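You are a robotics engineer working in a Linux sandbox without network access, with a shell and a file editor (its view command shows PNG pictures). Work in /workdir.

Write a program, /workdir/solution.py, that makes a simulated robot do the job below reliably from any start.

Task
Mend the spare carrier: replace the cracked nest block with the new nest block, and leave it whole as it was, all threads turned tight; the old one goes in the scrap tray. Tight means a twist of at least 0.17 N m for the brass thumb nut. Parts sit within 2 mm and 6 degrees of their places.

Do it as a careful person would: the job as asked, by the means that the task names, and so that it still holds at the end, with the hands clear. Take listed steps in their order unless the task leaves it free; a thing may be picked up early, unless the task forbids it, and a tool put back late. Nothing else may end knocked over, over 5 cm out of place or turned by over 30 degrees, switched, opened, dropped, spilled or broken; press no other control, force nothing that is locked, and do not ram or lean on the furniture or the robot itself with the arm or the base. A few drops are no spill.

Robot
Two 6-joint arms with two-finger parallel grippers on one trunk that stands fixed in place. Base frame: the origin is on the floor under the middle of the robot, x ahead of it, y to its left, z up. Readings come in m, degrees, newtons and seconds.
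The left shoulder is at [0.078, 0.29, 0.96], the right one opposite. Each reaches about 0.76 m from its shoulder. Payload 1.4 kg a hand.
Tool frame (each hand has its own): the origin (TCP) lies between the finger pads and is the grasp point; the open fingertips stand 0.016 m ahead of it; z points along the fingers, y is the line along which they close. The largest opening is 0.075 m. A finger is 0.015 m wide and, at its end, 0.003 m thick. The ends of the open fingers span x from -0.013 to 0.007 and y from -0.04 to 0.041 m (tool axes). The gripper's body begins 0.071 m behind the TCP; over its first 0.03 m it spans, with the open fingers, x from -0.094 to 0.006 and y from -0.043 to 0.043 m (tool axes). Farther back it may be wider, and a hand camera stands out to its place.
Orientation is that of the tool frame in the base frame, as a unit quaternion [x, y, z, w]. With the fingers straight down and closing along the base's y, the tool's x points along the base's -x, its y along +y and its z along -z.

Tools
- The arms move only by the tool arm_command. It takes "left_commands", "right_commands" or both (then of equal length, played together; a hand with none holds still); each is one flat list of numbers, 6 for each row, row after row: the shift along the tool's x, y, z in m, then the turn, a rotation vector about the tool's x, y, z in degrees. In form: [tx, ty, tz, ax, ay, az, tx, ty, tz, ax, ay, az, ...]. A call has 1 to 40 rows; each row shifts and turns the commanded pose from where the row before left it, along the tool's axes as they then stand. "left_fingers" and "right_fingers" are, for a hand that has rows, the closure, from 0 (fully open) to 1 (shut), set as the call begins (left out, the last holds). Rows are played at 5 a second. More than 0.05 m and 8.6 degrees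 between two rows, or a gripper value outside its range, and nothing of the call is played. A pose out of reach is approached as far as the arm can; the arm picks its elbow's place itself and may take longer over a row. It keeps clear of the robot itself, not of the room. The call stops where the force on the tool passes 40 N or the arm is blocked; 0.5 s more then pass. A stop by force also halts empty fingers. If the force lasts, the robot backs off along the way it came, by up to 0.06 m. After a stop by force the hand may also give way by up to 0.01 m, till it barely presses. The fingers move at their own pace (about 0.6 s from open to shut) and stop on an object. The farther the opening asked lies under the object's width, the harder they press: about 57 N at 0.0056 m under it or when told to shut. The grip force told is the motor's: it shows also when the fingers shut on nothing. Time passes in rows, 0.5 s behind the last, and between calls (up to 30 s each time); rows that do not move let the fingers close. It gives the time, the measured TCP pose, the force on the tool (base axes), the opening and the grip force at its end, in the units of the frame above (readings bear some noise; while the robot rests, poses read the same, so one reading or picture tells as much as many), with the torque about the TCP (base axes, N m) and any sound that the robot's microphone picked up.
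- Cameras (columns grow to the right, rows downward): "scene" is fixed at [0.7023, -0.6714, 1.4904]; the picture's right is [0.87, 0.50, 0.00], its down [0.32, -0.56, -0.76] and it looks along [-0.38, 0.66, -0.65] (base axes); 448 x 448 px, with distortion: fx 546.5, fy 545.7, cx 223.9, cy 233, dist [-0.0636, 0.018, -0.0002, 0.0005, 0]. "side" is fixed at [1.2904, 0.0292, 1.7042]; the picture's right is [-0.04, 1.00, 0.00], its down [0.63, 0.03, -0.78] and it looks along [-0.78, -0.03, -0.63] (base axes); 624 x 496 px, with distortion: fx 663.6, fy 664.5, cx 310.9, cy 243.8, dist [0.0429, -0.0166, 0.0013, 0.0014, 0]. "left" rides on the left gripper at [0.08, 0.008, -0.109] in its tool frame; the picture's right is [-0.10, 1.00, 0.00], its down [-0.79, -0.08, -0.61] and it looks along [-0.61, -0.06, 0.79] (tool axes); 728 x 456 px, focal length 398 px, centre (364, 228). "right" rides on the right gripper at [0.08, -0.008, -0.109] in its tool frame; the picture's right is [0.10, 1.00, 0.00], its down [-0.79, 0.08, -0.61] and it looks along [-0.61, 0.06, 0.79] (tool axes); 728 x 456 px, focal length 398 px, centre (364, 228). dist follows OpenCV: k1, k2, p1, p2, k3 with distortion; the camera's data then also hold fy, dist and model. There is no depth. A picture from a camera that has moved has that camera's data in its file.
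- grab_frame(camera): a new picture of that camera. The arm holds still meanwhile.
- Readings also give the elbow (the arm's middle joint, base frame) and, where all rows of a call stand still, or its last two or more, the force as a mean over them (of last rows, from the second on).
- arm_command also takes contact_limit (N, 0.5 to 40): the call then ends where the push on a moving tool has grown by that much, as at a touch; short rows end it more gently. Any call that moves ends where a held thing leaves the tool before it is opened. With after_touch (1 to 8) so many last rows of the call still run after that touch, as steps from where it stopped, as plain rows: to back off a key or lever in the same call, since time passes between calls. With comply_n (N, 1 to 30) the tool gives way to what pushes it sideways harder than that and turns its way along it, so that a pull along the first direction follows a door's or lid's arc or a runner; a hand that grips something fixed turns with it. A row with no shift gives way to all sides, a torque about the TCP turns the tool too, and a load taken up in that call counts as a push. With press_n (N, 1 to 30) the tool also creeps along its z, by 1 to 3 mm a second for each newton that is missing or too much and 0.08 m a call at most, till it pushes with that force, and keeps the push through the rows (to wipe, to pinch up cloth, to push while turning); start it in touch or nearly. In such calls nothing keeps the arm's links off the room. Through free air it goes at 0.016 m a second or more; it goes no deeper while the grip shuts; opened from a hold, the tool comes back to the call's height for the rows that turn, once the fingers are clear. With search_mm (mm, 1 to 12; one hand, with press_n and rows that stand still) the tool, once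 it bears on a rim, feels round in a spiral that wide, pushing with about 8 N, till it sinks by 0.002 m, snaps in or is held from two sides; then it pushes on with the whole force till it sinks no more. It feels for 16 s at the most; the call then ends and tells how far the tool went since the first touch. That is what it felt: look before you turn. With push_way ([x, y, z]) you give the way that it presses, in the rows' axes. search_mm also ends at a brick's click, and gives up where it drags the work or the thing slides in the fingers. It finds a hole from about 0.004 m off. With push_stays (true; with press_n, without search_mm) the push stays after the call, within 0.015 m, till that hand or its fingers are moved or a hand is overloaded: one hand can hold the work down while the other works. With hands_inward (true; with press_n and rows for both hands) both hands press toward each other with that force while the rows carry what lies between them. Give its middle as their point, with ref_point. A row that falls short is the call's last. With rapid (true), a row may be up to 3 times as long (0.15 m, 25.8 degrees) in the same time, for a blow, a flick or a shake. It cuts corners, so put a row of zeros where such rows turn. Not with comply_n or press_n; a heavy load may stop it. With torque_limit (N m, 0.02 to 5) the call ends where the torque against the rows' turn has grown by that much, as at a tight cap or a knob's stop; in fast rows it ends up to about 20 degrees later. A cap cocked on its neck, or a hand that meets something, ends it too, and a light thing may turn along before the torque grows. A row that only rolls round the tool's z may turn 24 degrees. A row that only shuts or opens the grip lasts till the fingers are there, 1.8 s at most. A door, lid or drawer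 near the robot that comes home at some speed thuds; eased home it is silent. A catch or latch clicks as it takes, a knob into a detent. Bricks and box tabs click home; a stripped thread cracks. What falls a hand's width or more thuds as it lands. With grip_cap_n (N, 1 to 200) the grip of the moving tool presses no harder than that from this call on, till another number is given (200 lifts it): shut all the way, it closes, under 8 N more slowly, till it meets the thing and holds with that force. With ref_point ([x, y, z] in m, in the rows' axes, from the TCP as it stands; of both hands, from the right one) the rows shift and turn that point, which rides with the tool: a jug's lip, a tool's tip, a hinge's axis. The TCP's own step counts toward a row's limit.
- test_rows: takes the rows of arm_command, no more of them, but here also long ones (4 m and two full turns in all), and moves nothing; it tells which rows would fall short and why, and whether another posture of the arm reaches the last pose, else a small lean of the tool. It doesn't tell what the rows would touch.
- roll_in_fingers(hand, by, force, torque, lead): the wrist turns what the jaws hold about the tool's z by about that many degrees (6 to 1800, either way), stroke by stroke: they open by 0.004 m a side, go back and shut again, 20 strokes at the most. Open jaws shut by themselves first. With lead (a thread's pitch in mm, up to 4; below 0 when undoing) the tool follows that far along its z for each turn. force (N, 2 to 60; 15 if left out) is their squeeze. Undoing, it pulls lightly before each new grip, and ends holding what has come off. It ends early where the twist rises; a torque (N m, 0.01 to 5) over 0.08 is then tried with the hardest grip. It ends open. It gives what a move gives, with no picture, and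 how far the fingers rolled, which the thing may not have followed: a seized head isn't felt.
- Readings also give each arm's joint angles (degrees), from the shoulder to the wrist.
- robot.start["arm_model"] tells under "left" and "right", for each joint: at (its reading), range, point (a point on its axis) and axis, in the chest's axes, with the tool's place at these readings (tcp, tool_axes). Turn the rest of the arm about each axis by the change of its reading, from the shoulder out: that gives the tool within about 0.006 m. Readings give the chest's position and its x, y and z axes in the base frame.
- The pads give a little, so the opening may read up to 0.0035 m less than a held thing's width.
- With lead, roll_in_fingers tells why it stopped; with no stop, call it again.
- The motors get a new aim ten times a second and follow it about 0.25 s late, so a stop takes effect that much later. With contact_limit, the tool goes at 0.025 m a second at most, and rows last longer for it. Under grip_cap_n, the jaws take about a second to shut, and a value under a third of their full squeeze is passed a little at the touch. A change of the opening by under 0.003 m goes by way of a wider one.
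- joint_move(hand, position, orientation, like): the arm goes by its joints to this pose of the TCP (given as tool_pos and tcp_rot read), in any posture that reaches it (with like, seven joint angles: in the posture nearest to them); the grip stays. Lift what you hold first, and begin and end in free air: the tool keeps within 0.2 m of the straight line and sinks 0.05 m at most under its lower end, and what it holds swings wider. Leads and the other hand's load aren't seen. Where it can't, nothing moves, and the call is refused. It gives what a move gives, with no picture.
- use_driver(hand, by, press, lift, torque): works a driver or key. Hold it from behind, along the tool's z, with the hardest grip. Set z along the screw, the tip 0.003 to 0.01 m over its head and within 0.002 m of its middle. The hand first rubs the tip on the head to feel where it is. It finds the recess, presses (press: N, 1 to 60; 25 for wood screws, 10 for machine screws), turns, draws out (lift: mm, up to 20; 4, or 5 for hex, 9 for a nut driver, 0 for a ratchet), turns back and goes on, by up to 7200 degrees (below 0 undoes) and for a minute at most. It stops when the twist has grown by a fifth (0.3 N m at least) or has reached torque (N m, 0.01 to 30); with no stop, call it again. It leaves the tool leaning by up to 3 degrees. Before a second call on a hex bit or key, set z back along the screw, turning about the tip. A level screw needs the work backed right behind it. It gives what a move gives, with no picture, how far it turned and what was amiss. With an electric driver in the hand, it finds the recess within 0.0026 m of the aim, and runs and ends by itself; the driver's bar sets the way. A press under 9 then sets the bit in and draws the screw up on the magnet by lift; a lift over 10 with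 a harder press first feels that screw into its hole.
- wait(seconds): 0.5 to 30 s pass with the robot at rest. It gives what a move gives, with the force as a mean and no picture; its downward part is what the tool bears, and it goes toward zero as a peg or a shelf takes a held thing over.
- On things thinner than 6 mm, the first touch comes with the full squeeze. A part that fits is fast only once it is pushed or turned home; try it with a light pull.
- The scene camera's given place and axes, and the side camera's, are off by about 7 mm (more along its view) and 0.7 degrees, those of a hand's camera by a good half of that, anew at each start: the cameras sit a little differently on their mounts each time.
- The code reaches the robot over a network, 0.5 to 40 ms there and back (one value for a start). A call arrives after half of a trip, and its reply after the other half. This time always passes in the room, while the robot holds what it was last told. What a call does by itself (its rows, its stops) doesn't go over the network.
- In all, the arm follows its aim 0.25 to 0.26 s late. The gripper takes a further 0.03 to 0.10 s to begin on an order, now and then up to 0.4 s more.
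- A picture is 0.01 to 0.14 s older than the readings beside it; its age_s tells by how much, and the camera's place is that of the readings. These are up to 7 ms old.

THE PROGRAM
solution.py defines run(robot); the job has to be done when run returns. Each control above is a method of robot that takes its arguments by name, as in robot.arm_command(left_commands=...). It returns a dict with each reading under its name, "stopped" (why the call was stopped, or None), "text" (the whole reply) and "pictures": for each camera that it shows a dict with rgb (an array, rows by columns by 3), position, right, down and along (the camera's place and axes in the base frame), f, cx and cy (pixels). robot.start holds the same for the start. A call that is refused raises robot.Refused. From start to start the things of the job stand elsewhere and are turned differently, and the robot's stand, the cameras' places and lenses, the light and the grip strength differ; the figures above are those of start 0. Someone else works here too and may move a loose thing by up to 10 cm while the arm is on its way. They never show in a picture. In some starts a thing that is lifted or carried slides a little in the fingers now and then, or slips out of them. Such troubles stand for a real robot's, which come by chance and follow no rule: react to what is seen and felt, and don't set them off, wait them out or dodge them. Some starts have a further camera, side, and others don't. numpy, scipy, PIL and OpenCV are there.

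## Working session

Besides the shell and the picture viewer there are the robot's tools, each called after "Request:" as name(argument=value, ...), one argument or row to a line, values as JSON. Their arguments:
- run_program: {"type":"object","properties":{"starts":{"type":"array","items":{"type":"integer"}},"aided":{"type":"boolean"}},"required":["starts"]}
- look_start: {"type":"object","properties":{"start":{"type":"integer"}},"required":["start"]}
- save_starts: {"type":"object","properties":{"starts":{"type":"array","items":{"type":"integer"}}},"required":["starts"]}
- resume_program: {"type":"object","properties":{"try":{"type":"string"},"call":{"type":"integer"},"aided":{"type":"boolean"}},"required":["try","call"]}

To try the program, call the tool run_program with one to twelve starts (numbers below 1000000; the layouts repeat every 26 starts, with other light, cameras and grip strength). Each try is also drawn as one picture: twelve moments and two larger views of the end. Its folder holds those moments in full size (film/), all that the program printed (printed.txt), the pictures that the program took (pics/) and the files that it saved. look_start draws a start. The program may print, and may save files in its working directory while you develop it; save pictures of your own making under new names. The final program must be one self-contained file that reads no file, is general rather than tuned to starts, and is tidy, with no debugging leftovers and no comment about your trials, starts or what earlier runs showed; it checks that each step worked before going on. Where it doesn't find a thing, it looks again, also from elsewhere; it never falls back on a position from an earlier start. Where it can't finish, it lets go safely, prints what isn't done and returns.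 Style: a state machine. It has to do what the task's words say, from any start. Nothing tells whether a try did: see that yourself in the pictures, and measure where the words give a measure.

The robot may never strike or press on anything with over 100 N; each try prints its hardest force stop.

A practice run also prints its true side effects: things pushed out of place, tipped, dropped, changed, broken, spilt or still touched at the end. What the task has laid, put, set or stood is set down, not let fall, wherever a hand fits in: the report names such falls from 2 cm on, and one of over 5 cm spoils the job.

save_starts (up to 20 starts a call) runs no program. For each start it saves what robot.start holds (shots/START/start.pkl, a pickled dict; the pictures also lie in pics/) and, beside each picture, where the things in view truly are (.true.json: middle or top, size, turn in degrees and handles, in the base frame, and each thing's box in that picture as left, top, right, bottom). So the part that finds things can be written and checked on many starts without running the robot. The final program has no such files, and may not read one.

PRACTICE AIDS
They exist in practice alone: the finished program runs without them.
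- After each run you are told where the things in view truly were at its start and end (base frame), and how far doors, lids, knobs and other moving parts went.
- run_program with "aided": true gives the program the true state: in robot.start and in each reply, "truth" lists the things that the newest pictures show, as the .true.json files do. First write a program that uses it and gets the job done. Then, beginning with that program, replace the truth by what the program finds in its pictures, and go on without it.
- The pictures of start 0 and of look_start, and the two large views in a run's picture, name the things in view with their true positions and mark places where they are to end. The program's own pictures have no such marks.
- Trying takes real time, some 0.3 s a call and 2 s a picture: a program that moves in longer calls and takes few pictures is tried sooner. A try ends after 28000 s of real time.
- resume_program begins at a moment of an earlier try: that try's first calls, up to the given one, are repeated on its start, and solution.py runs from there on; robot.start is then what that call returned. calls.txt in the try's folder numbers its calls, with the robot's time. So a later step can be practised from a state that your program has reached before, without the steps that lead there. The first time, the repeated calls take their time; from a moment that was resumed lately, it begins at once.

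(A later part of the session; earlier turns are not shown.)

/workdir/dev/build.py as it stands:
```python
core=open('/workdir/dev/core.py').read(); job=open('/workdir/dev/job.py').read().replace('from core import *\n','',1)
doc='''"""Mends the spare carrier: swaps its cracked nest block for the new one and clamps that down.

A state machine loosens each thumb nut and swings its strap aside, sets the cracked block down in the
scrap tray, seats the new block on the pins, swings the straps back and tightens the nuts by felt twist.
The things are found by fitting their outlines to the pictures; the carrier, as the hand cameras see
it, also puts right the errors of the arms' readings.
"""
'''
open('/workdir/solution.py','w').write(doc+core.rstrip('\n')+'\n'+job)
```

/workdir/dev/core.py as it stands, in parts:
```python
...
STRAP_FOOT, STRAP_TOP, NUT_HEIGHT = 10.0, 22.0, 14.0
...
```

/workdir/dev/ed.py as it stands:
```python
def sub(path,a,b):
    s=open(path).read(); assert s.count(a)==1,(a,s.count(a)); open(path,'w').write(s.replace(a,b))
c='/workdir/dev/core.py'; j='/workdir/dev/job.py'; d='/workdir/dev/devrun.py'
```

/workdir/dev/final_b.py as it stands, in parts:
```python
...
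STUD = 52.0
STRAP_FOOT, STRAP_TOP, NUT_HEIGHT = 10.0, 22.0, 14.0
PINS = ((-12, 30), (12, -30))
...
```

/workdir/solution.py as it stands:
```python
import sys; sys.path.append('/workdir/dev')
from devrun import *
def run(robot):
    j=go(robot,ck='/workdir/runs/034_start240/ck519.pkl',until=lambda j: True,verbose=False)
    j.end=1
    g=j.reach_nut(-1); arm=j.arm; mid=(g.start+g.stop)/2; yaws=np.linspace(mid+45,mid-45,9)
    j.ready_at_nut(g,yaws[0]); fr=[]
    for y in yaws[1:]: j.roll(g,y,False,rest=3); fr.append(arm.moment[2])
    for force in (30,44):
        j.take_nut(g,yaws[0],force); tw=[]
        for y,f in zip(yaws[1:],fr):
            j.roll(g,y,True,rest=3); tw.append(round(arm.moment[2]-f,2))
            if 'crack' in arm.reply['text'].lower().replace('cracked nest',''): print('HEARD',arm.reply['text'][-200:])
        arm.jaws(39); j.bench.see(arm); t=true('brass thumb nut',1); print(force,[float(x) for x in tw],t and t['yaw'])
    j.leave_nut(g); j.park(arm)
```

Request:
resume_program(
  try="034_start240",
  call=519,
  aided=true,
)

```text
start 240: the program ran to its end; ended at 787 s after 49 calls; force stops 0; side effects: none; picture: runs/037_start240/film.png
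truly, at the start (base frame, m): new nest block middle [0.447, 0.356, 0.819], turned -100.0 degrees; strap clamp middle [0.468, 0.162, 0.838], turned -90.0 degrees; strap clamp middle [0.468, 0.058, 0.838], turned -90.0 degrees; brass thumb nut middle [0.468, 0.162, 0.851], turned -90.0 degrees; brass thumb nut middle [0.468, 0.058, 0.851], turned -90.0 degrees; cracked nest block middle [0.468, 0.11, 0.836], turned -90.0 degrees; scrap tray top [0.468, -0.1, 0.804], turned -90.0 degrees; scrap tray middle [0.468, -0.1, 0.816], turned -90.0 degrees; spare carrier middle [0.468, 0.11, 0.828], turned -90.0 degrees; spare part tray middle [0.443, 0.357, 0.804], turned -100.0 degrees; start button middle [0.642, -0.075, 0.853], slid to -0.0 (shut 0.0, open 0.003); timer dial middle [0.644, 0.02, 0.859], turned to -60.0 degrees (shut -60.0, open 60.0); curing box middle [0.715, -0.025, 0.828], turned -90.0 degrees; emergency stop button middle [0.66, 0.328, 0.881], slid to 0.0 (shut 0.0, open 0.007); curing box lid middle [0.749, -0.025, 0.884], turned to -0.0 degrees (shut 0.0, open 105.0)
truly, at the end (base frame, m): new nest block middle [0.465, 0.112, 0.836], turned -90.0 degrees; strap clamp middle [0.465, 0.164, 0.838], turned -89.0 degrees; strap clamp middle [0.466, 0.059, 0.838], turned -88.0 degrees; brass thumb nut middle [0.464, 0.163, 0.851], turned -130.0 degrees; brass thumb nut middle [0.466, 0.059, 0.851], turned -116.0 degrees; cracked nest block middle [0.461, -0.088, 0.818], turned -135.0 degrees; scrap tray top [0.468, -0.1, 0.804], turned -90.0 degrees; spare part tray middle [0.443, 0.357, 0.804], turned -100.0 degrees; return button middle [0.644, 0.448, 0.855], slid to -0.0 (shut 0.0, open 0.003); feed button middle [0.644, 0.395, 0.855], slid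 to -0.0 (shut 0.0, open 0.003); test button middle [0.642, 0.545, 0.843], slid to -0.0 (shut 0.0, open 0.003)
truly, parts that move: start button slides from 0 (shut) to 3 (open) mm: -0 at the start, -0 to -0 on the way, -0 at the end; timer dial turns from -60 (shut) to 60 (open) degrees: -60 at the start, -60 to -60 on the way, -60 at the end; emergency stop button slides from 0 (shut) to 7 (open) mm: 0 at the start, 0 to 0 on the way, 0 at the end; curing box lid turns from 0 (shut) to 105 (open) degrees: -0 at the start, -0 to -0 on the way, -0 at the end; return button slides from 0 (shut) to 3 (open) mm: -0 at the start, -0 to -0 on the way, -0 at the end; feed button slides from 0 (shut) to 3 (open) mm: -0 at the start, -0 to -0 on the way, -0 at the end; test button slides from 0 (shut) to 3 (open) mm: -0 at the start, -0 to -0 on the way, -0 at the end; store button slides from 0 (shut) to 3 (open) mm: -0 at the start, -0 to -0 on the way, -0 at the end
30 [0.35, 0.21, 0.2, 0.36, 0.16, 0.23, 0.3, 0.14] -115.0
44 [0.39, 0.49, 0.54, 0.26, 0.44, 0.46, 0.18, 0.58] -130.0
```

```bash
cd /workdir && cat > /tmp/e2.py <<'EOF'
import sys; sys.path.append('/workdir/dev')
from ed import *
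sub(c,"STRAP_FOOT, STRAP_TOP, NUT_HEIGHT = 10.0, 22.0, 14.0","STRAP_FOOT, STRAP_TOP = 10.0, 22.0")
EOF
python3 /tmp/e2.py && python3 dev/build.py && python3 -m py_compile solution.py && cp solution.py dev/final_c.py && sed -n 1,24p solution.py && grep -n "#" solution.py | grep -v "# ---" | cut -c1-140; grep -n "truth\|/workdir\|pickle\|open(" solution.py; sed -n 745,756p solution.py
```

```text
"""Mends the spare carrier: swaps its cracked nest block for the new one and clamps that down.

A state machine loosens each thumb nut and swings its strap aside, sets the cracked block down in the
scrap tray, seats the new block on the pins, swings the straps back and tightens the nuts by felt twist.
The things are found by fitting their outlines to the pictures; the carrier, as the hand cameras see
it, also puts right the errors of the arms' readings.
"""
from collections import Counter
from types import SimpleNamespace

import cv2
import numpy as np
from scipy.spatial.transform import Rotation

MM = 0.001
TABLE = 0.800
PLATE = TABLE + 0.022
inv = np.linalg.inv


class Trouble(Exception):
    """A step has not worked; the message says what was seen or felt."""


499:    FRICTION = np.radians([0.48, 3.1, 0.8, 0.68, 0.7, 0.65])  # the shoulder's is for a metre of reach
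917:LOOSE = 5.3         # mm that a nut is undone: the strap clears its lugs and the nut stays on the thread
918:PITCH = 1.0         # mm of a nut's thread
919:TIGHT = 0.17        # N m
921:SWUNG = 89.0        # degrees that a strap is swung to free the block
922:CARRY = 16.5        # mm over the plate at which a block passes above the pins and below the loosened nuts
923:OVER_TRAY = 39.0    # mm over the scrap tray's floor at which a block passes above its rim
924:LANE = -55.0        # x of the free strip along the front of the plate
925:HOVER = 58.0        # mm over the plate at which the fingertips clear everything on the carrier
926:ROOM = 5.0          # degrees that every joint keeps from its limit
    """The tool with the middle of its fingertips at a point (mm), fingers down, the camera toward -x at yaw 0.

    With a pitch the fingers point away from the camera's side."""
    return at(x, y, z, yaw, -pitch, roll) @ at(pitch=180) @ at(1.0, 0, -FINGERTIP)


# ---------------------------------------------------------------- what is known of the bench

BLOCK_FACES = [(x, y, 24) for x in (-18, -11, 11, 18) for y in (-18, -9, 0, 9, 18)]
LEANS = [(pitch, 0) for pitch in (-34, -17, 17, 34)] + [(0, roll) for roll in (-42, -28, -14, 14, 28, 42)]
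TRAY_FLOOR = [(x, y, 4) for x in (-45, 0, 45) for y in (-58, -29, 0, 29, 58)]
TRAY_FLOOR_HEIGHT = 4.0
```

Request:
run_program(
  starts=[232,233,5202,5203,5205,5208,5211,5214,5216,5218,5221,5222],
)

```text
start 232: the program ran to its end; ended at 761 s after 552 calls; force stops 0; side effects: none; picture: runs/038_start232/film.png
truly, at the start (base frame, m): new nest block middle [0.398, 0.208, 0.814], turned 91.0 degrees; strap clamp middle [0.468, 0.112, 0.838], turned -90.0 degrees; strap clamp middle [0.468, 0.008, 0.838], turned -90.0 degrees; brass thumb nut middle [0.468, 0.112, 0.851], turned -90.0 degrees; brass thumb nut middle [0.468, 0.008, 0.851], turned -90.0 degrees; cracked nest block middle [0.468, 0.06, 0.836], turned -90.0 degrees; scrap tray top [0.468, -0.15, 0.804], turned -90.0 degrees; spare carrier middle [0.468, 0.06, 0.828], turned -90.0 degrees; scrap tray middle [0.468, -0.15, 0.816], turned -90.0 degrees; spare part tray middle [0.48, 0.279, 0.804], turned -88.0 degrees; emergency stop button middle [0.66, 0.278, 0.881], slid to 0.0 (shut 0.0, open 0.007); start button middle [0.642, -0.125, 0.853], slid to -0.0 (shut 0.0, open 0.003); timer dial middle [0.644, -0.03, 0.859], turned to -60.0 degrees (shut -60.0, open 60.0); feed button middle [0.644, 0.345, 0.855], slid to -0.0 (shut 0.0, open 0.003); green pass box middle [0.68, 0.175, 0.817], turned -88.0 degrees
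truly, at the end (base frame, m): new nest block middle [0.43, 0.06, 0.836], turned 129.0 degrees; strap clamp middle [0.397, 0.1, 0.838], turned -53.0 degrees; strap clamp middle [0.463, 0.018, 0.838], turned -48.0 degrees; brass thumb nut middle [0.398, 0.1, 0.851], turned -76.0 degrees; brass thumb nut middle [0.463, 0.019, 0.851], turned -78.0 degrees; cracked nest block middle [0.471, -0.152, 0.818], turned -91.0 degrees; scrap tray top [0.468, -0.15, 0.804], turned -90.0 degrees; spare part tray middle [0.48, 0.279, 0.804], turned -88.0 degrees; scrap tray middle [0.468, -0.15, 0.816], turned -90.0 degrees; feed button middle [0.644, 0.345, 0.855], slid to -0.0 (shut 0.0, open 0.003)
truly, parts that move: emergency stop button slides from 0 (shut) to 7 (open) mm: 0 at the start, 0 to 0 on the way, 0 at the end; start button slides from 0 (shut) to 3 (open) mm: -0 at the start, -0 to -0 on the way, -0 at the end; timer dial turns from -60 (shut) to 60 (open) degrees: -60 at the start, -60 to -60 on the way, -60 at the end; feed button slides from 0 (shut) to 3 (open) mm: -0 at the start, -0 to -0 on the way, -0 at the end; return button slides from 0 (shut) to 3 (open) mm: -0 at the start, -0 to -0 on the way, -0 at the end; store button slides from 0 (shut) to 3 (open) mm: -0 at the start, -0 to -0 on the way, -0 at the end; curing box lid turns from 0 (shut) to 105 (open) degrees: -0 at the start, -0 to -0 on the way, -0 at the end; test button slides from 0 (shut) to 3 (open) mm: -0 at the start, -0 to -0 on the way, -0 at the end
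tighten: the fingers shut to 20 mm, not on the nut
tighten: the carrier has moved
inspect: a strap clamp is out of reach
inspect: a strap clamp is out of reach
inspect: a strap clamp is out of reach
inspect: a strap clamp is out of reach
inspect: a strap clamp is out of reach
inspect: a strap clamp is out of reach
Not done: clamp it and tighten the nuts.

start 233: the program ran to its end; ended at 735 s after 528 calls; force stops 0; side effects: none; picture: runs/038_start233/film.png
truly, at the start (base frame, m): new nest block middle [0.324, 0.248, 0.814], turned 135.0 degrees; strap clamp middle [0.368, 0.112, 0.838], turned -90.0 degrees; strap clamp middle [0.368, 0.008, 0.838], turned -90.0 degrees; brass thumb nut middle [0.368, 0.112, 0.851], turned -90.0 degrees; brass thumb nut middle [0.368, 0.008, 0.851], turned -90.0 degrees; cracked nest block middle [0.368, 0.06, 0.836], turned -90.0 degrees; scrap tray top [0.368, -0.15, 0.804], turned -90.0 degrees; spare part tray middle [0.408, 0.296, 0.804], turned -57.0 degrees; scrap tray middle [0.368, -0.15, 0.816], turned -90.0 degrees; spare carrier middle [0.368, 0.06, 0.828], turned -90.0 degrees; emergency stop button middle [0.56, 0.278, 0.881], slid to 0.0 (shut 0.0, open 0.007); feed button middle [0.544, 0.345, 0.855], slid to -0.0 (shut 0.0, open 0.003); return button middle [0.544, 0.398, 0.855], slid to -0.0 (shut 0.0, open 0.003); start button middle [0.542, -0.125, 0.853], slid to -0.0 (shut 0.0, open 0.003); timer dial middle [0.544, -0.03, 0.859], turned to -60.0 degrees (shut -60.0, open 60.0); green pass box middle [0.58, 0.175, 0.817], turned -88.0 degrees
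truly, at the end (base frame, m): new nest block middle [0.361, 0.063, 0.836], turned 92.0 degrees; strap clamp middle [0.359, 0.115, 0.838], turned -90.0 degrees; strap clamp middle [0.364, 0.01, 0.838], turned -89.0 degrees; brass thumb nut middle [0.359, 0.114, 0.851], turned -111.0 degrees; brass thumb nut middle [0.363, 0.011, 0.851], turned -113.0 degrees; cracked nest block middle [0.368, -0.153, 0.818], turned -91.0 degrees; scrap tray top [0.368, -0.15, 0.804], turned -90.0 degrees; spare part tray middle [0.408, 0.296, 0.804], turned -57.0 degrees; test button middle [0.542, 0.495, 0.843], slid to -0.0 (shut 0.0, open 0.003); return button middle [0.544, 0.398, 0.855], slid to -0.0 (shut 0.0, open 0.003); store button middle [0.542, 0.528, 0.843], slid to -0.0 (shut 0.0, open 0.003); feed button middle [0.544, 0.345, 0.855], slid to -0.0 (shut 0.0, open 0.003); trim dial middle [0.55, 0.582, 0.849], turned to 0.0 degrees (shut -90.0, open 90.0); nest switch middle [0.595, 0.4, 0.861], turned to 0.0 degrees (shut 0.0, open 90.0); emergency stop button middle [0.56, 0.278, 0.881], slid to 0.0 (shut 0.0, open 0.007); scrap tray middle [0.368, -0.15, 0.816], turned -90.0 degrees
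truly, parts that move: emergency stop button slides from 0 (shut) to 7 (open) mm: 0 at the start, 0 to 0 on the way, 0 at the end; feed button slides from 0 (shut) to 3 (open) mm: -0 at the start, -0 to -0 on the way, -0 at the end; return button slides from 0 (shut) to 3 (open) mm: -0 at the start, -0 to -0 on the way, -0 at the end; start button slides from 0 (shut) to 3 (open) mm: -0 at the start, -0 to -0 on the way, -0 at the end; timer dial turns from -60 (shut) to 60 (open) degrees: -60 at the start, -60 to -60 on the way, -60 at the end; test button slides from 0 (shut) to 3 (open) mm: -0 at the start, -0 to -0 on the way, -0 at the end; store button slides from 0 (shut) to 3 (open) mm: -0 at the start, -0 to -0 on the way, -0 at the end; trim dial turns from -90 (shut) to 90 (open) degrees: 0 at the start, 0 to 0 on the way, 0 at the end
The carrier is mended.

start 5202: the program ran to its end; ended at 873 s after 663 calls; force stops 0; side effects: none; picture: runs/038_start5202/film.png
truly, at the start (base frame, m): new nest block middle [0.526, 0.327, 0.819], turned -107.0 degrees; strap clamp middle [0.518, 0.162, 0.838], turned -90.0 degrees; strap clamp middle [0.518, 0.058, 0.838], turned -90.0 degrees; brass thumb nut middle [0.518, 0.162, 0.851], turned -90.0 degrees; brass thumb nut middle [0.518, 0.058, 0.851], turned -90.0 degrees; cracked nest block middle [0.518, 0.11, 0.836], turned -90.0 degrees; scrap tray top [0.518, -0.1, 0.804], turned -90.0 degrees; scrap tray middle [0.518, -0.1, 0.816], turned -90.0 degrees; spare carrier middle [0.518, 0.11, 0.828], turned -90.0 degrees; spare part tray middle [0.545, 0.323, 0.804], turned -92.0 degrees
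truly, at the end (base frame, m): new nest block middle [0.512, 0.111, 0.836], turned -89.0 degrees; strap clamp middle [0.511, 0.163, 0.838], turned -87.0 degrees; strap clamp middle [0.512, 0.059, 0.838], turned -86.0 degrees; brass thumb nut middle [0.51, 0.163, 0.851], turned -113.0 degrees; brass thumb nut middle [0.512, 0.059, 0.851], turned -118.0 degrees; cracked nest block middle [0.512, -0.082, 0.818], turned -135.0 degrees; scrap tray top [0.518, -0.1, 0.804], turned -90.0 degrees; spare part tray middle [0.545, 0.323, 0.804], turned -92.0 degrees
truly, parts that move: timer dial turns from -60 (shut) to 60 (open) degrees: -60 at the start, -60 to -60 on the way, -60 at the end; emergency stop button slides from 0 (shut) to 7 (open) mm: 0 at the start, 0 to 0 on the way, 0 at the end; start button slides from 0 (shut) to 3 (open) mm: -0 at the start, -0 to -0 on the way, -0 at the end; feed button slides from 0 (shut) to 3 (open) mm: -0 at the start, -0 to -0 on the way, -0 at the end; main switch turns from 0 (shut) to 90 (open) degrees: 90 at the start, 90 to 90 on the way, 90 at the end; curing box lid turns from 0 (shut) to 105 (open) degrees: -0 at the start, -0 to -0 on the way, -0 at the end; nest switch turns from 0 (shut) to 90 (open) degrees: 0 at the start, 0 to 0 on the way, 0 at the end; store button slides from 0 (shut) to 3 (open) mm: -0 at the start, -0 to -0 on the way, -0 at the end
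swing_out: the fingers are 30 mm apart, not on the strap
The carrier is mended.

start 5203: the program ran to its end; ended at 741 s after 529 calls; force stops 0; side effects: none; picture: runs/038_start5203/film.png
truly, at the start (base frame, m): new nest block middle [0.375, 0.133, 0.814], turned -93.0 degrees; strap clamp middle [0.468, -0.038, 0.838], turned -90.0 degrees; strap clamp middle [0.468, -0.142, 0.838], turned -90.0 degrees; brass thumb nut middle [0.468, -0.038, 0.851], turned -90.0 degrees; brass thumb nut middle [0.468, -0.142, 0.851], turned -90.0 degrees; cracked nest block middle [0.468, -0.09, 0.836], turned -90.0 degrees; scrap tray top [0.468, -0.3, 0.804], turned -90.0 degrees; spare part tray middle [0.468, 0.115, 0.804], turned -90.0 degrees; return button middle [0.644, 0.248, 0.855], slid to -0.0 (shut 0.0, open 0.003); scrap tray middle [0.468, -0.3, 0.816], turned -90.0 degrees; test button middle [0.642, 0.345, 0.843], slid to -0.0 (shut 0.0, open 0.003); store button middle [0.642, 0.378, 0.843], slid to -0.0 (shut 0.0, open 0.003); feed button middle [0.644, 0.195, 0.855], slid to -0.0 (shut 0.0, open 0.003); trim dial middle [0.65, 0.432, 0.849], turned to 0.0 degrees (shut -90.0, open 90.0); emergency stop button middle [0.66, 0.128, 0.881], slid to 0.0 (shut 0.0, open 0.007); nest switch middle [0.695, 0.25, 0.861], turned to 0.0 degrees (shut 0.0, open 90.0)
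truly, at the end (base frame, m): new nest block middle [0.466, -0.09, 0.836], turned -91.0 degrees; strap clamp middle [0.466, -0.038, 0.838], turned -88.0 degrees; strap clamp middle [0.466, -0.143, 0.838], turned -92.0 degrees; brass thumb nut middle [0.466, -0.038, 0.851], turned -117.0 degrees; brass thumb nut middle [0.465, -0.142, 0.851], turned -119.0 degrees; cracked nest block middle [0.467, -0.3, 0.818], turned -90.0 degrees; scrap tray top [0.468, -0.3, 0.804], turned -90.0 degrees; scrap tray middle [0.468, -0.3, 0.816], turned -90.0 degrees; trim dial middle [0.65, 0.432, 0.849], turned to 0.0 degrees (shut -90.0, open 90.0); store button middle [0.642, 0.378, 0.843], slid to -0.0 (shut 0.0, open 0.003); test button middle [0.642, 0.345, 0.843], slid to -0.0 (shut 0.0, open 0.003)
truly, parts that move: return button slides from 0 (shut) to 3 (open) mm: -0 at the start, -0 to -0 on the way, -0 at the end; test button slides from 0 (shut) to 3 (open) mm: -0 at the start, -0 to -0 on the way, -0 at the end; store button slides from 0 (shut) to 3 (open) mm: -0 at the start, -0 to -0 on the way, -0 at the end; feed button slides from 0 (shut) to 3 (open) mm: -0 at the start, -0 to -0 on the way, -0 at the end; trim dial turns from -90 (shut) to 90 (open) degrees: 0 at the start, 0 to 0 on the way, 0 at the end; emergency stop button slides from 0 (shut) to 7 (open) mm: 0 at the start, 0 to 0 on the way, 0 at the end; nest switch turns from 0 (shut) to 90 (open) degrees: 0 at the start, 0 to 0 on the way, 0 at the end; timer dial turns from -60 (shut) to 60 (open) degrees: -60 at the start, -60 to -60 on the way, -60 at the end
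The carrier is mended.

start 5205: the program ran to its end; ended at 723 s after 526 calls; force stops 0; side effects: none; picture: runs/038_start5205/film.png
truly, at the start (base frame, m): new nest block middle [0.512, 0.151, 0.814], turned 78.0 degrees; strap clamp middle [0.418, -0.038, 0.838], turned -90.0 degrees; strap clamp middle [0.418, -0.142, 0.838], turned -90.0 degrees; brass thumb nut middle [0.418, -0.038, 0.851], turned -90.0 degrees; brass thumb nut middle [0.418, -0.142, 0.851], turned -90.0 degrees; cracked nest block middle [0.418, -0.09, 0.836], turned -90.0 degrees; scrap tray top [0.418, -0.3, 0.804], turned -90.0 degrees; spare carrier middle [0.418, -0.09, 0.828], turned -90.0 degrees; spare part tray middle [0.418, 0.115, 0.804], turned -90.0 degrees; scrap tray middle [0.418, -0.3, 0.816], turned -90.0 degrees; timer dial middle [0.594, -0.18, 0.859], turned to -60.0 degrees (shut -60.0, open 60.0); start button middle [0.592, -0.275, 0.853], slid to -0.0 (shut 0.0, open 0.003); emergency stop button middle [0.61, 0.128, 0.881], slid to 0.0 (shut 0.0, open 0.007); feed button middle [0.594, 0.195, 0.855], slid to -0.0 (shut 0.0, open 0.003); return button middle [0.594, 0.248, 0.855], slid to -0.0 (shut 0.0, open 0.003); red reject box middle [0.634, -0.075, 0.817], turned -93.0 degrees
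truly, at the end (base frame, m): new nest block middle [0.412, -0.092, 0.836], turned 88.0 degrees; strap clamp middle [0.413, -0.039, 0.838], turned -91.0 degrees; strap clamp middle [0.41, -0.145, 0.838], turned -93.0 degrees; brass thumb nut middle [0.413, -0.04, 0.851], turned -114.0 degrees; brass thumb nut middle [0.41, -0.144, 0.851], turned -119.0 degrees; cracked nest block middle [0.415, -0.303, 0.818], turned -91.0 degrees; scrap tray top [0.418, -0.3, 0.804], turned -90.0 degrees; scrap tray middle [0.418, -0.3, 0.816], turned -90.0 degrees; start button middle [0.592, -0.275, 0.853], slid to -0.0 (shut 0.0, open 0.003); return button middle [0.594, 0.248, 0.855], slid to -0.0 (shut 0.0, open 0.003); spare part tray middle [0.418, 0.115, 0.804], turned -90.0 degrees
truly, parts that move: timer dial turns from -60 (shut) to 60 (open) degrees: -60 at the start, -60 to -60 on the way, -60 at the end; start button slides from 0 (shut) to 3 (open) mm: -0 at the start, -0 to -0 on the way, -0 at the end; emergency stop button slides from 0 (shut) to 7 (open) mm: 0 at the start, 0 to 0 on the way, 0 at the end; feed button slides from 0 (shut) to 3 (open) mm: -0 at the start, -0 to -0 on the way, -0 at the end; return button slides from 0 (shut) to 3 (open) mm: -0 at the start, -0 to -0 on the way, -0 at the end; store button slides from 0 (shut) to 3 (open) mm: -0 at the start, -0 to -0 on the way, -0 at the end; test button slides from 0 (shut) to 3 (open) mm: -0 at the start, -0 to -0 on the way, -0 at the end; curing box lid turns from 0 (shut) to 105 (open) degrees: -0 at the start, -0 to -0 on the way, -0 at the end
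The carrier is mended.

start 5208: the program ran to its end; ended at 719 s after 508 calls; force stops 0; side effects: none; picture: runs/038_start5208/film.png
truly, at the start (base frame, m): new nest block middle [0.409, 0.156, 0.819], turned -53.0 degrees; strap clamp middle [0.368, 0.012, 0.838], turned -90.0 degrees; strap clamp middle [0.368, -0.092, 0.838], turned -90.0 degrees; brass thumb nut middle [0.368, 0.012, 0.851], turned -90.0 degrees; brass thumb nut middle [0.368, -0.092, 0.851], turned -90.0 degrees; cracked nest block middle [0.368, -0.04, 0.836], turned -90.0 degrees; scrap tray top [0.368, -0.25, 0.804], turned -90.0 degrees; scrap tray middle [0.368, -0.25, 0.816], turned -90.0 degrees; spare carrier middle [0.368, -0.04, 0.828], turned -90.0 degrees; spare part tray middle [0.406, 0.153, 0.804], turned -53.0 degrees; start button middle [0.542, -0.225, 0.853], slid to -0.0 (shut 0.0, open 0.003); timer dial middle [0.544, -0.13, 0.859], turned to -60.0 degrees (shut -60.0, open 60.0); emergency stop button middle [0.56, 0.178, 0.881], slid to 0.0 (shut 0.0, open 0.007); feed button middle [0.544, 0.245, 0.855], slid to -0.0 (shut 0.0, open 0.003); green pass box middle [0.58, 0.075, 0.817], turned -88.0 degrees; curing box middle [0.615, -0.175, 0.828], turned -90.0 degrees
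truly, at the end (base frame, m): new nest block middle [0.363, -0.044, 0.836], turned -93.0 degrees; strap clamp middle [0.365, 0.008, 0.838], turned -94.0 degrees; strap clamp middle [0.36, -0.097, 0.838], turned -94.0 degrees; brass thumb nut middle [0.365, 0.008, 0.851], turned -119.0 degrees; brass thumb nut middle [0.36, -0.096, 0.851], turned -119.0 degrees; cracked nest block middle [0.363, -0.252, 0.818], turned -90.0 degrees; scrap tray top [0.368, -0.25, 0.804], turned -90.0 degrees; scrap tray middle [0.368, -0.25, 0.816], turned -90.0 degrees; test button middle [0.542, 0.395, 0.843], slid to -0.0 (shut 0.0, open 0.003); return button middle [0.544, 0.298, 0.855], slid to -0.0 (shut 0.0, open 0.003); feed button middle [0.544, 0.245, 0.855], slid to -0.0 (shut 0.0, open 0.003); spare part tray middle [0.406, 0.153, 0.804], turned -53.0 degrees; start button middle [0.542, -0.225, 0.853], slid to -0.0 (shut 0.0, open 0.003); nest switch middle [0.595, 0.3, 0.861], turned to 0.0 degrees (shut 0.0, open 90.0); emergency stop button middle [0.56, 0.178, 0.881], slid to 0.0 (shut 0.0, open 0.007)
truly, parts that move: start button slides from 0 (shut) to 3 (open) mm: -0 at the start, -0 to -0 on the way, -0 at the end; timer dial turns from -60 (shut) to 60 (open) degrees: -60 at the start, -60 to -60 on the way, -60 at the end; emergency stop button slides from 0 (shut) to 7 (open) mm: 0 at the start, 0 to 0 on the way, 0 at the end; feed button slides from 0 (shut) to 3 (open) mm: -0 at the start, -0 to -0 on the way, -0 at the end; store button slides from 0 (shut) to 3 (open) mm: -0 at the start, -0 to -0 on the way, -0 at the end; test button slides from 0 (shut) to 3 (open) mm: -0 at the start, -0 to -0 on the way, -0 at the end; return button slides from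 0 (shut) to 3 (open) mm: -0 at the start, -0 to -0 on the way, -0 at the end; curing box lid turns from 0 (shut) to 105 (open) degrees: -0 at the start, -0 to -0 on the way, -0 at the end
The carrier is mended.

start 5211: the program ran to its end; ended at 734 s after 539 calls; force stops 0; side effects: none; picture: runs/038_start5211/film.png
truly, at the start (base frame, m): new nest block middle [0.51, 0.178, 0.819], turned -106.0 degrees; strap clamp middle [0.468, 0.012, 0.838], turned -90.0 degrees; strap clamp middle [0.468, -0.092, 0.838], turned -90.0 degrees; brass thumb nut middle [0.468, 0.012, 0.851], turned -90.0 degrees; brass thumb nut middle [0.468, -0.092, 0.851], turned -90.0 degrees; cracked nest block middle [0.468, -0.04, 0.836], turned -90.0 degrees; scrap tray top [0.468, -0.25, 0.804], turned -90.0 degrees; scrap tray middle [0.468, -0.25, 0.816], turned -90.0 degrees; spare carrier middle [0.468, -0.04, 0.828], turned -90.0 degrees; spare part tray middle [0.506, 0.179, 0.804], turned -106.0 degrees; timer dial middle [0.644, -0.13, 0.859], turned to -60.0 degrees (shut -60.0, open 60.0); start button middle [0.642, -0.225, 0.853], slid to -0.0 (shut 0.0, open 0.003); emergency stop button middle [0.66, 0.178, 0.881], slid to 0.0 (shut 0.0, open 0.007); feed button middle [0.644, 0.245, 0.855], slid to -0.0 (shut 0.0, open 0.003)
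truly, at the end (base frame, m): new nest block middle [0.464, -0.041, 0.836], turned -91.0 degrees; strap clamp middle [0.464, 0.012, 0.838], turned -91.0 degrees; strap clamp middle [0.463, -0.093, 0.838], turned -92.0 degrees; brass thumb nut middle [0.465, 0.011, 0.851], turned -115.0 degrees; brass thumb nut middle [0.463, -0.093, 0.851], turned -117.0 degrees; cracked nest block middle [0.466, -0.251, 0.818], turned -91.0 degrees; scrap tray top [0.468, -0.25, 0.804], turned -90.0 degrees; scrap tray middle [0.468, -0.25, 0.816], turned -90.0 degrees; store button middle [0.642, 0.428, 0.843], slid to -0.0 (shut 0.0, open 0.003); trim dial middle [0.65, 0.482, 0.849], turned to 0.0 degrees (shut -90.0, open 90.0); test button middle [0.642, 0.395, 0.843], slid to -0.0 (shut 0.0, open 0.003); spare part tray middle [0.506, 0.179, 0.804], turned -106.0 degrees
truly, parts that move: timer dial turns from -60 (shut) to 60 (open) degrees: -60 at the start, -60 to -60 on the way, -60 at the end; start button slides from 0 (shut) to 3 (open) mm: -0 at the start, -0 to -0 on the way, -0 at the end; emergency stop button slides from 0 (shut) to 7 (open) mm: 0 at the start, 0 to 0 on the way, 0 at the end; feed button slides from 0 (shut) to 3 (open) mm: -0 at the start, -0 to -0 on the way, -0 at the end; store button slides from 0 (shut) to 3 (open) mm: -0 at the start, -0 to -0 on the way, -0 at the end; test button slides from 0 (shut) to 3 (open) mm: -0 at the start, -0 to -0 on the way, -0 at the end; trim dial turns from -90 (shut) to 90 (open) degrees: 0 at the start, 0 to 0 on the way, 0 at the end; return button slides from 0 (shut) to 3 (open) mm: -0 at the start, -0 to -0 on the way, -0 at the end
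The carrier is mended.

start 5214: the program ran to its end; ended at 734 s after 533 calls; force stops 0; side effects: none; picture: runs/038_start5214/film.png
truly, at the start (base frame, m): new nest block middle [0.452, 0.301, 0.819], turned -75.0 degrees; strap clamp middle [0.418, 0.162, 0.838], turned -90.0 degrees; strap clamp middle [0.418, 0.058, 0.838], turned -90.0 degrees; brass thumb nut middle [0.418, 0.162, 0.851], turned -90.0 degrees; brass thumb nut middle [0.418, 0.058, 0.851], turned -90.0 degrees; cracked nest block middle [0.418, 0.11, 0.836], turned -90.0 degrees; scrap tray top [0.418, -0.1, 0.804], turned -90.0 degrees; scrap tray middle [0.418, -0.1, 0.816], turned -90.0 degrees; spare part tray middle [0.448, 0.3, 0.804], turned -75.0 degrees; spare carrier middle [0.418, 0.11, 0.828], turned -90.0 degrees; start button middle [0.592, -0.075, 0.853], slid to -0.0 (shut 0.0, open 0.003); emergency stop button middle [0.61, 0.328, 0.881], slid to 0.0 (shut 0.0, open 0.007); curing box cord middle [0.721, -0.152, 0.823]; feed button middle [0.594, 0.395, 0.855], slid to -0.0 (shut 0.0, open 0.003); timer dial middle [0.594, 0.02, 0.859], turned to -60.0 degrees (shut -60.0, open 60.0); curing box plug middle [0.76, -0.165, 0.856], turned -90.0 degrees
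truly, at the end (base frame, m): new nest block middle [0.413, 0.112, 0.836], turned -89.0 degrees; strap clamp middle [0.412, 0.164, 0.838], turned -88.0 degrees; strap clamp middle [0.415, 0.059, 0.838], turned -89.0 degrees; brass thumb nut middle [0.411, 0.164, 0.851], turned -120.0 degrees; brass thumb nut middle [0.415, 0.06, 0.851], turned -114.0 degrees; cracked nest block middle [0.417, -0.102, 0.818], turned -90.0 degrees; scrap tray top [0.418, -0.1, 0.804], turned -90.0 degrees; spare part tray middle [0.448, 0.3, 0.804], turned -75.0 degrees; return button middle [0.594, 0.448, 0.855], slid to -0.0 (shut 0.0, open 0.003); feed button middle [0.594, 0.395, 0.855], slid to -0.0 (shut 0.0, open 0.003); test button middle [0.592, 0.545, 0.843], slid to -0.0 (shut 0.0, open 0.003); store button middle [0.592, 0.578, 0.843], slid to -0.0 (shut 0.0, open 0.003); emergency stop button middle [0.61, 0.328, 0.881], slid to 0.0 (shut 0.0, open 0.007); trim dial middle [0.6, 0.632, 0.849], turned to 0.0 degrees (shut -90.0, open 90.0); nest switch middle [0.645, 0.45, 0.861], turned to 0.0 degrees (shut 0.0, open 90.0); spare carrier middle [0.413, 0.112, 0.828], turned -88.0 degrees
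truly, parts that move: start button slides from 0 (shut) to 3 (open) mm: -0 at the start, -0 to -0 on the way, -0 at the end; emergency stop button slides from 0 (shut) to 7 (open) mm: 0 at the start, 0 to 0 on the way, 0 at the end; feed button slides from 0 (shut) to 3 (open) mm: -0 at the start, -0 to -0 on the way, -0 at the end; timer dial turns from -60 (shut) to 60 (open) degrees: -60 at the start, -60 to -60 on the way, -60 at the end; return button slides from 0 (shut) to 3 (open) mm: -0 at the start, -0 to -0 on the way, -0 at the end; test button slides from 0 (shut) to 3 (open) mm: -0 at the start, -0 to -0 on the way, -0 at the end; store button slides from 0 (shut) to 3 (open) mm: -0 at the start, -0 to -0 on the way, -0 at the end; trim dial turns from -90 (shut) to 90 (open) degrees: 0 at the start, 0 to 0 on the way, 0 at the end
The carrier is mended.

start 5216: the program ran to its end; ended at 852 s after 661 calls; force stops 0; side effects: none; picture: runs/038_start5216/film.png
truly, at the start (base frame, m): new nest block middle [0.566, 0.299, 0.814], turned 119.0 degrees; strap clamp middle [0.468, 0.112, 0.838], turned -90.0 degrees; strap clamp middle [0.468, 0.008, 0.838], turned -90.0 degrees; brass thumb nut middle [0.468, 0.112, 0.851], turned -90.0 degrees; brass thumb nut middle [0.468, 0.008, 0.851], turned -90.0 degrees; cracked nest block middle [0.468, 0.06, 0.836], turned -90.0 degrees; scrap tray top [0.468, -0.15, 0.804], turned -90.0 degrees; spare part tray middle [0.468, 0.265, 0.804], turned -90.0 degrees; spare carrier middle [0.468, 0.06, 0.828], turned -90.0 degrees; scrap tray middle [0.468, -0.15, 0.816], turned -90.0 degrees; emergency stop button middle [0.66, 0.278, 0.881], slid to 0.0 (shut 0.0, open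 0.007); start button middle [0.642, -0.125, 0.853], slid to -0.0 (shut 0.0, open 0.003); timer dial middle [0.644, -0.03, 0.859], turned to -60.0 degrees (shut -60.0, open 60.0); feed button middle [0.644, 0.345, 0.855], slid to -0.0 (shut 0.0, open 0.003); green pass box middle [0.68, 0.175, 0.817], turned -88.0 degrees
truly, at the end (base frame, m): new nest block middle [0.466, 0.061, 0.836], turned 89.0 degrees; strap clamp middle [0.465, 0.113, 0.838], turned -92.0 degrees; strap clamp middle [0.465, 0.009, 0.838], turned -87.0 degrees; brass thumb nut middle [0.466, 0.112, 0.851], turned -116.0 degrees; brass thumb nut middle [0.465, 0.008, 0.851], turned -118.0 degrees; cracked nest block middle [0.465, -0.148, 0.818], turned -90.0 degrees; scrap tray top [0.468, -0.15, 0.804], turned -90.0 degrees; spare part tray middle [0.468, 0.265, 0.804], turned -90.0 degrees; test button middle [0.642, 0.495, 0.843], slid to -0.0 (shut 0.0, open 0.003); return button middle [0.644, 0.398, 0.855], slid to -0.0 (shut 0.0, open 0.003); scrap tray middle [0.468, -0.15, 0.816], turned -90.0 degrees; store button middle [0.642, 0.528, 0.843], slid to -0.0 (shut 0.0, open 0.003); feed button middle [0.644, 0.345, 0.855], slid to -0.0 (shut 0.0, open 0.003)
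truly, parts that move: emergency stop button slides from 0 (shut) to 7 (open) mm: 0 at the start, 0 to 0 on the way, 0 at the end; start button slides from 0 (shut) to 3 (open) mm: -0 at the start, -0 to -0 on the way, -0 at the end; timer dial turns from -60 (shut) to 60 (open) degrees: -60 at the start, -60 to -60 on the way, -60 at the end; feed button slides from 0 (shut) to 3 (open) mm: -0 at the start, -0 to -0 on the way, -0 at the end; test button slides from 0 (shut) to 3 (open) mm: -0 at the start, -0 to -0 on the way, -0 at the end; return button slides from 0 (shut) to 3 (open) mm: -0 at the start, -0 to -0 on the way, -0 at the end; store button slides from 0 (shut) to 3 (open) mm: -0 at the start, -0 to -0 on the way, -0 at the end; main switch turns from 0 (shut) to 90 (open) degrees: 90 at the start, 90 to 90 on the way, 90 at the end
seat: the left arm stopped short: stopped in row 15 (left hand): the held thing left the tool; the commanded pose is now the measured one
tighten: the fingers do not get round the nut
The carrier is mended.

start 5218: the program ran to its end; ended at 701 s after 490 calls; force stops 0; side effects: none; picture: runs/038_start5218/film.png
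truly, at the start (base frame, m): new nest block middle [0.464, 0.21, 0.819], turned -10.0 degrees; strap clamp middle [0.418, 0.012, 0.838], turned -90.0 degrees; strap clamp middle [0.418, -0.092, 0.838], turned -90.0 degrees; brass thumb nut middle [0.418, 0.012, 0.851], turned -90.0 degrees; brass thumb nut middle [0.418, -0.092, 0.851], turned -90.0 degrees; cracked nest block middle [0.418, -0.04, 0.836], turned -90.0 degrees; scrap tray top [0.418, -0.25, 0.804], turned -90.0 degrees; spare carrier middle [0.418, -0.04, 0.828], turned -90.0 degrees; scrap tray middle [0.418, -0.25, 0.816], turned -90.0 degrees; spare part tray middle [0.474, 0.177, 0.804], turned -99.0 degrees; timer dial middle [0.594, -0.13, 0.859], turned to -60.0 degrees (shut -60.0, open 60.0); start button middle [0.592, -0.225, 0.853], slid to -0.0 (shut 0.0, open 0.003); emergency stop button middle [0.61, 0.178, 0.881], slid to 0.0 (shut 0.0, open 0.007); feed button middle [0.594, 0.245, 0.855], slid to -0.0 (shut 0.0, open 0.003); red reject box middle [0.634, -0.025, 0.817], turned -93.0 degrees; curing box middle [0.665, -0.175, 0.828], turned -90.0 degrees
truly, at the end (base frame, m): new nest block middle [0.413, -0.041, 0.836], turned -91.0 degrees; strap clamp middle [0.413, 0.012, 0.838], turned -94.0 degrees; strap clamp middle [0.412, -0.094, 0.838], turned -92.0 degrees; brass thumb nut middle [0.414, 0.011, 0.851], turned -116.0 degrees; brass thumb nut middle [0.412, -0.093, 0.851], turned -119.0 degrees; cracked nest block middle [0.414, -0.253, 0.818], turned -92.0 degrees; scrap tray top [0.418, -0.25, 0.804], turned -90.0 degrees; scrap tray middle [0.418, -0.25, 0.816], turned -90.0 degrees; return button middle [0.594, 0.298, 0.855], slid to -0.0 (shut 0.0, open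 0.003); spare part tray middle [0.474, 0.177, 0.804], turned -99.0 degrees; feed button middle [0.594, 0.245, 0.855], slid to -0.0 (shut 0.0, open 0.003)
truly, parts that move: timer dial turns from -60 (shut) to 60 (open) degrees: -60 at the start, -60 to -60 on the way, -60 at the end; start button slides from 0 (shut) to 3 (open) mm: -0 at the start, -0 to -0 on the way, -0 at the end; emergency stop button slides from 0 (shut) to 7 (open) mm: 0 at the start, 0 to 0 on the way, 0 at the end; feed button slides from 0 (shut) to 3 (open) mm: -0 at the start, -0 to -0 on the way, -0 at the end; trim dial turns from -90 (shut) to 90 (open) degrees: 0 at the start, 0 to 0 on the way, 0 at the end; return button slides from 0 (shut) to 3 (open) mm: -0 at the start, -0 to -0 on the way, -0 at the end; curing box lid turns from 0 (shut) to 105 (open) degrees: -0 at the start, -0 to -0 on the way, -0 at the end; nest switch turns from 0 (shut) to 90 (open) degrees: 0 at the start, 0 to 0 on the way, 0 at the end
The carrier is mended.

start 5221: the program ran to its end; ended at 747 s after 534 calls; force stops 0; side effects: none; picture: runs/038_start5221/film.png
truly, at the start (base frame, m): new nest block middle [0.516, 0.358, 0.819], turned -76.0 degrees; strap clamp middle [0.468, 0.162, 0.838], turned -90.0 degrees; strap clamp middle [0.468, 0.058, 0.838], turned -90.0 degrees; brass thumb nut middle [0.468, 0.162, 0.851], turned -90.0 degrees; brass thumb nut middle [0.468, 0.058, 0.851], turned -90.0 degrees; cracked nest block middle [0.468, 0.11, 0.836], turned -90.0 degrees; scrap tray top [0.468, -0.1, 0.804], turned -90.0 degrees; scrap tray middle [0.468, -0.1, 0.816], turned -90.0 degrees; spare carrier middle [0.468, 0.11, 0.828], turned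 -90.0 degrees; start button middle [0.642, -0.075, 0.853], slid to -0.0 (shut 0.0, open 0.003); spare part tray middle [0.512, 0.357, 0.804], turned -76.0 degrees; timer dial middle [0.644, 0.02, 0.859], turned to -60.0 degrees (shut -60.0, open 60.0); curing box cord middle [0.771, -0.152, 0.823]; curing box middle [0.715, -0.025, 0.828], turned -90.0 degrees; emergency stop button middle [0.66, 0.328, 0.881], slid to 0.0 (shut 0.0, open 0.007); curing box plug middle [0.81, -0.165, 0.856], turned -90.0 degrees
truly, at the end (base frame, m): new nest block middle [0.464, 0.111, 0.836], turned -89.0 degrees; strap clamp middle [0.463, 0.163, 0.838], turned -92.0 degrees; strap clamp middle [0.466, 0.06, 0.838], turned -90.0 degrees; brass thumb nut middle [0.463, 0.163, 0.851], turned -116.0 degrees; brass thumb nut middle [0.466, 0.059, 0.851], turned -113.0 degrees; cracked nest block middle [0.466, -0.084, 0.818], turned -120.0 degrees; scrap tray top [0.468, -0.1, 0.804], turned -90.0 degrees; spare part tray middle [0.512, 0.357, 0.804], turned -76.0 degrees; return button middle [0.644, 0.448, 0.855], slid to -0.0 (shut 0.0, open 0.003); feed button middle [0.644, 0.395, 0.855], slid to -0.0 (shut 0.0, open 0.003)
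truly, parts that move: start button slides from 0 (shut) to 3 (open) mm: -0 at the start, -0 to -0 on the way, -0 at the end; timer dial turns from -60 (shut) to 60 (open) degrees: -60 at the start, -60 to -60 on the way, -60 at the end; emergency stop button slides from 0 (shut) to 7 (open) mm: 0 at the start, 0 to 0 on the way, 0 at the end; return button slides from 0 (shut) to 3 (open) mm: -0 at the start, -0 to -0 on the way, -0 at the end; feed button slides from 0 (shut) to 3 (open) mm: -0 at the start, -0 to -0 on the way, -0 at the end; store button slides from 0 (shut) to 3 (open) mm: -0 at the start, -0 to -0 on the way, -0 at the end; curing box lid turns from 0 (shut) to 105 (open) degrees: -0 at the start, -0 to -0 on the way, -0 at the end; nest switch turns from 0 (shut) to 90 (open) degrees: 0 at the start, 0 to 0 on the way, 0 at the end
The carrier is mended.

start 5222: the program ran to its end; ended at 807 s after 583 calls; force stops 0; side effects: none; picture: runs/038_start5222/film.png
truly, at the start (base frame, m): new nest block middle [0.572, 0.374, 0.814], turned -72.0 degrees; strap clamp middle [0.468, 0.162, 0.838], turned -90.0 degrees; strap clamp middle [0.468, 0.058, 0.838], turned -90.0 degrees; brass thumb nut middle [0.468, 0.162, 0.851], turned -90.0 degrees; brass thumb nut middle [0.468, 0.058, 0.851], turned -90.0 degrees; cracked nest block middle [0.468, 0.11, 0.836], turned -90.0 degrees; scrap tray top [0.468, -0.1, 0.804], turned -90.0 degrees; scrap tray middle [0.468, -0.1, 0.816], turned -90.0 degrees; spare part tray middle [0.468, 0.315, 0.804], turned -90.0 degrees; spare carrier middle [0.468, 0.11, 0.828], turned -90.0 degrees; start button middle [0.642, -0.075, 0.853], slid to -0.0 (shut 0.0, open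 0.003); emergency stop button middle [0.66, 0.328, 0.881], slid to 0.0 (shut 0.0, open 0.007); feed button middle [0.644, 0.395, 0.855], slid to -0.0 (shut 0.0, open 0.003); timer dial middle [0.644, 0.02, 0.859], turned to -60.0 degrees (shut -60.0, open 60.0); curing box cord middle [0.771, -0.152, 0.823]; green pass box middle [0.68, 0.225, 0.817], turned -88.0 degrees
truly, at the end (base frame, m): new nest block middle [0.463, 0.111, 0.836], turned -90.0 degrees; strap clamp middle [0.463, 0.163, 0.838], turned -88.0 degrees; strap clamp middle [0.464, 0.058, 0.838], turned -89.0 degrees; brass thumb nut middle [0.463, 0.163, 0.851], turned -115.0 degrees; brass thumb nut middle [0.464, 0.059, 0.851], turned -114.0 degrees; cracked nest block middle [0.462, -0.081, 0.818], turned -135.0 degrees; scrap tray top [0.468, -0.1, 0.804], turned -90.0 degrees; spare part tray middle [0.468, 0.315, 0.804], turned -90.0 degrees; return button middle [0.644, 0.448, 0.855], slid to -0.0 (shut 0.0, open 0.003); feed button middle [0.644, 0.395, 0.855], slid to -0.0 (shut 0.0, open 0.003); test button middle [0.642, 0.545, 0.843], slid to -0.0 (shut 0.0, open 0.003)
truly, parts that move: start button slides from 0 (shut) to 3 (open) mm: -0 at the start, -0 to -0 on the way, -0 at the end; emergency stop button slides from 0 (shut) to 7 (open) mm: 0 at the start, 0 to 0 on the way, 0 at the end; feed button slides from 0 (shut) to 3 (open) mm: -0 at the start, -0 to -0 on the way, -0 at the end; timer dial turns from -60 (shut) to 60 (open) degrees: -60 at the start, -60 to -60 on the way, -60 at the end; return button slides from 0 (shut) to 3 (open) mm: -0 at the start, -0 to -0 on the way, -0 at the end; test button slides from 0 (shut) to 3 (open) mm: -0 at the start,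 -0 to -0 on the way, -0 at the end; store button slides from 0 (shut) to 3 (open) mm: -0 at the start, -0 to -0 on the way, -0 at the end; curing box lid turns from 0 (shut) to 105 (open) degrees: -0 at the start, -0 to -0 on the way, -0 at the end
The carrier is mended.
```

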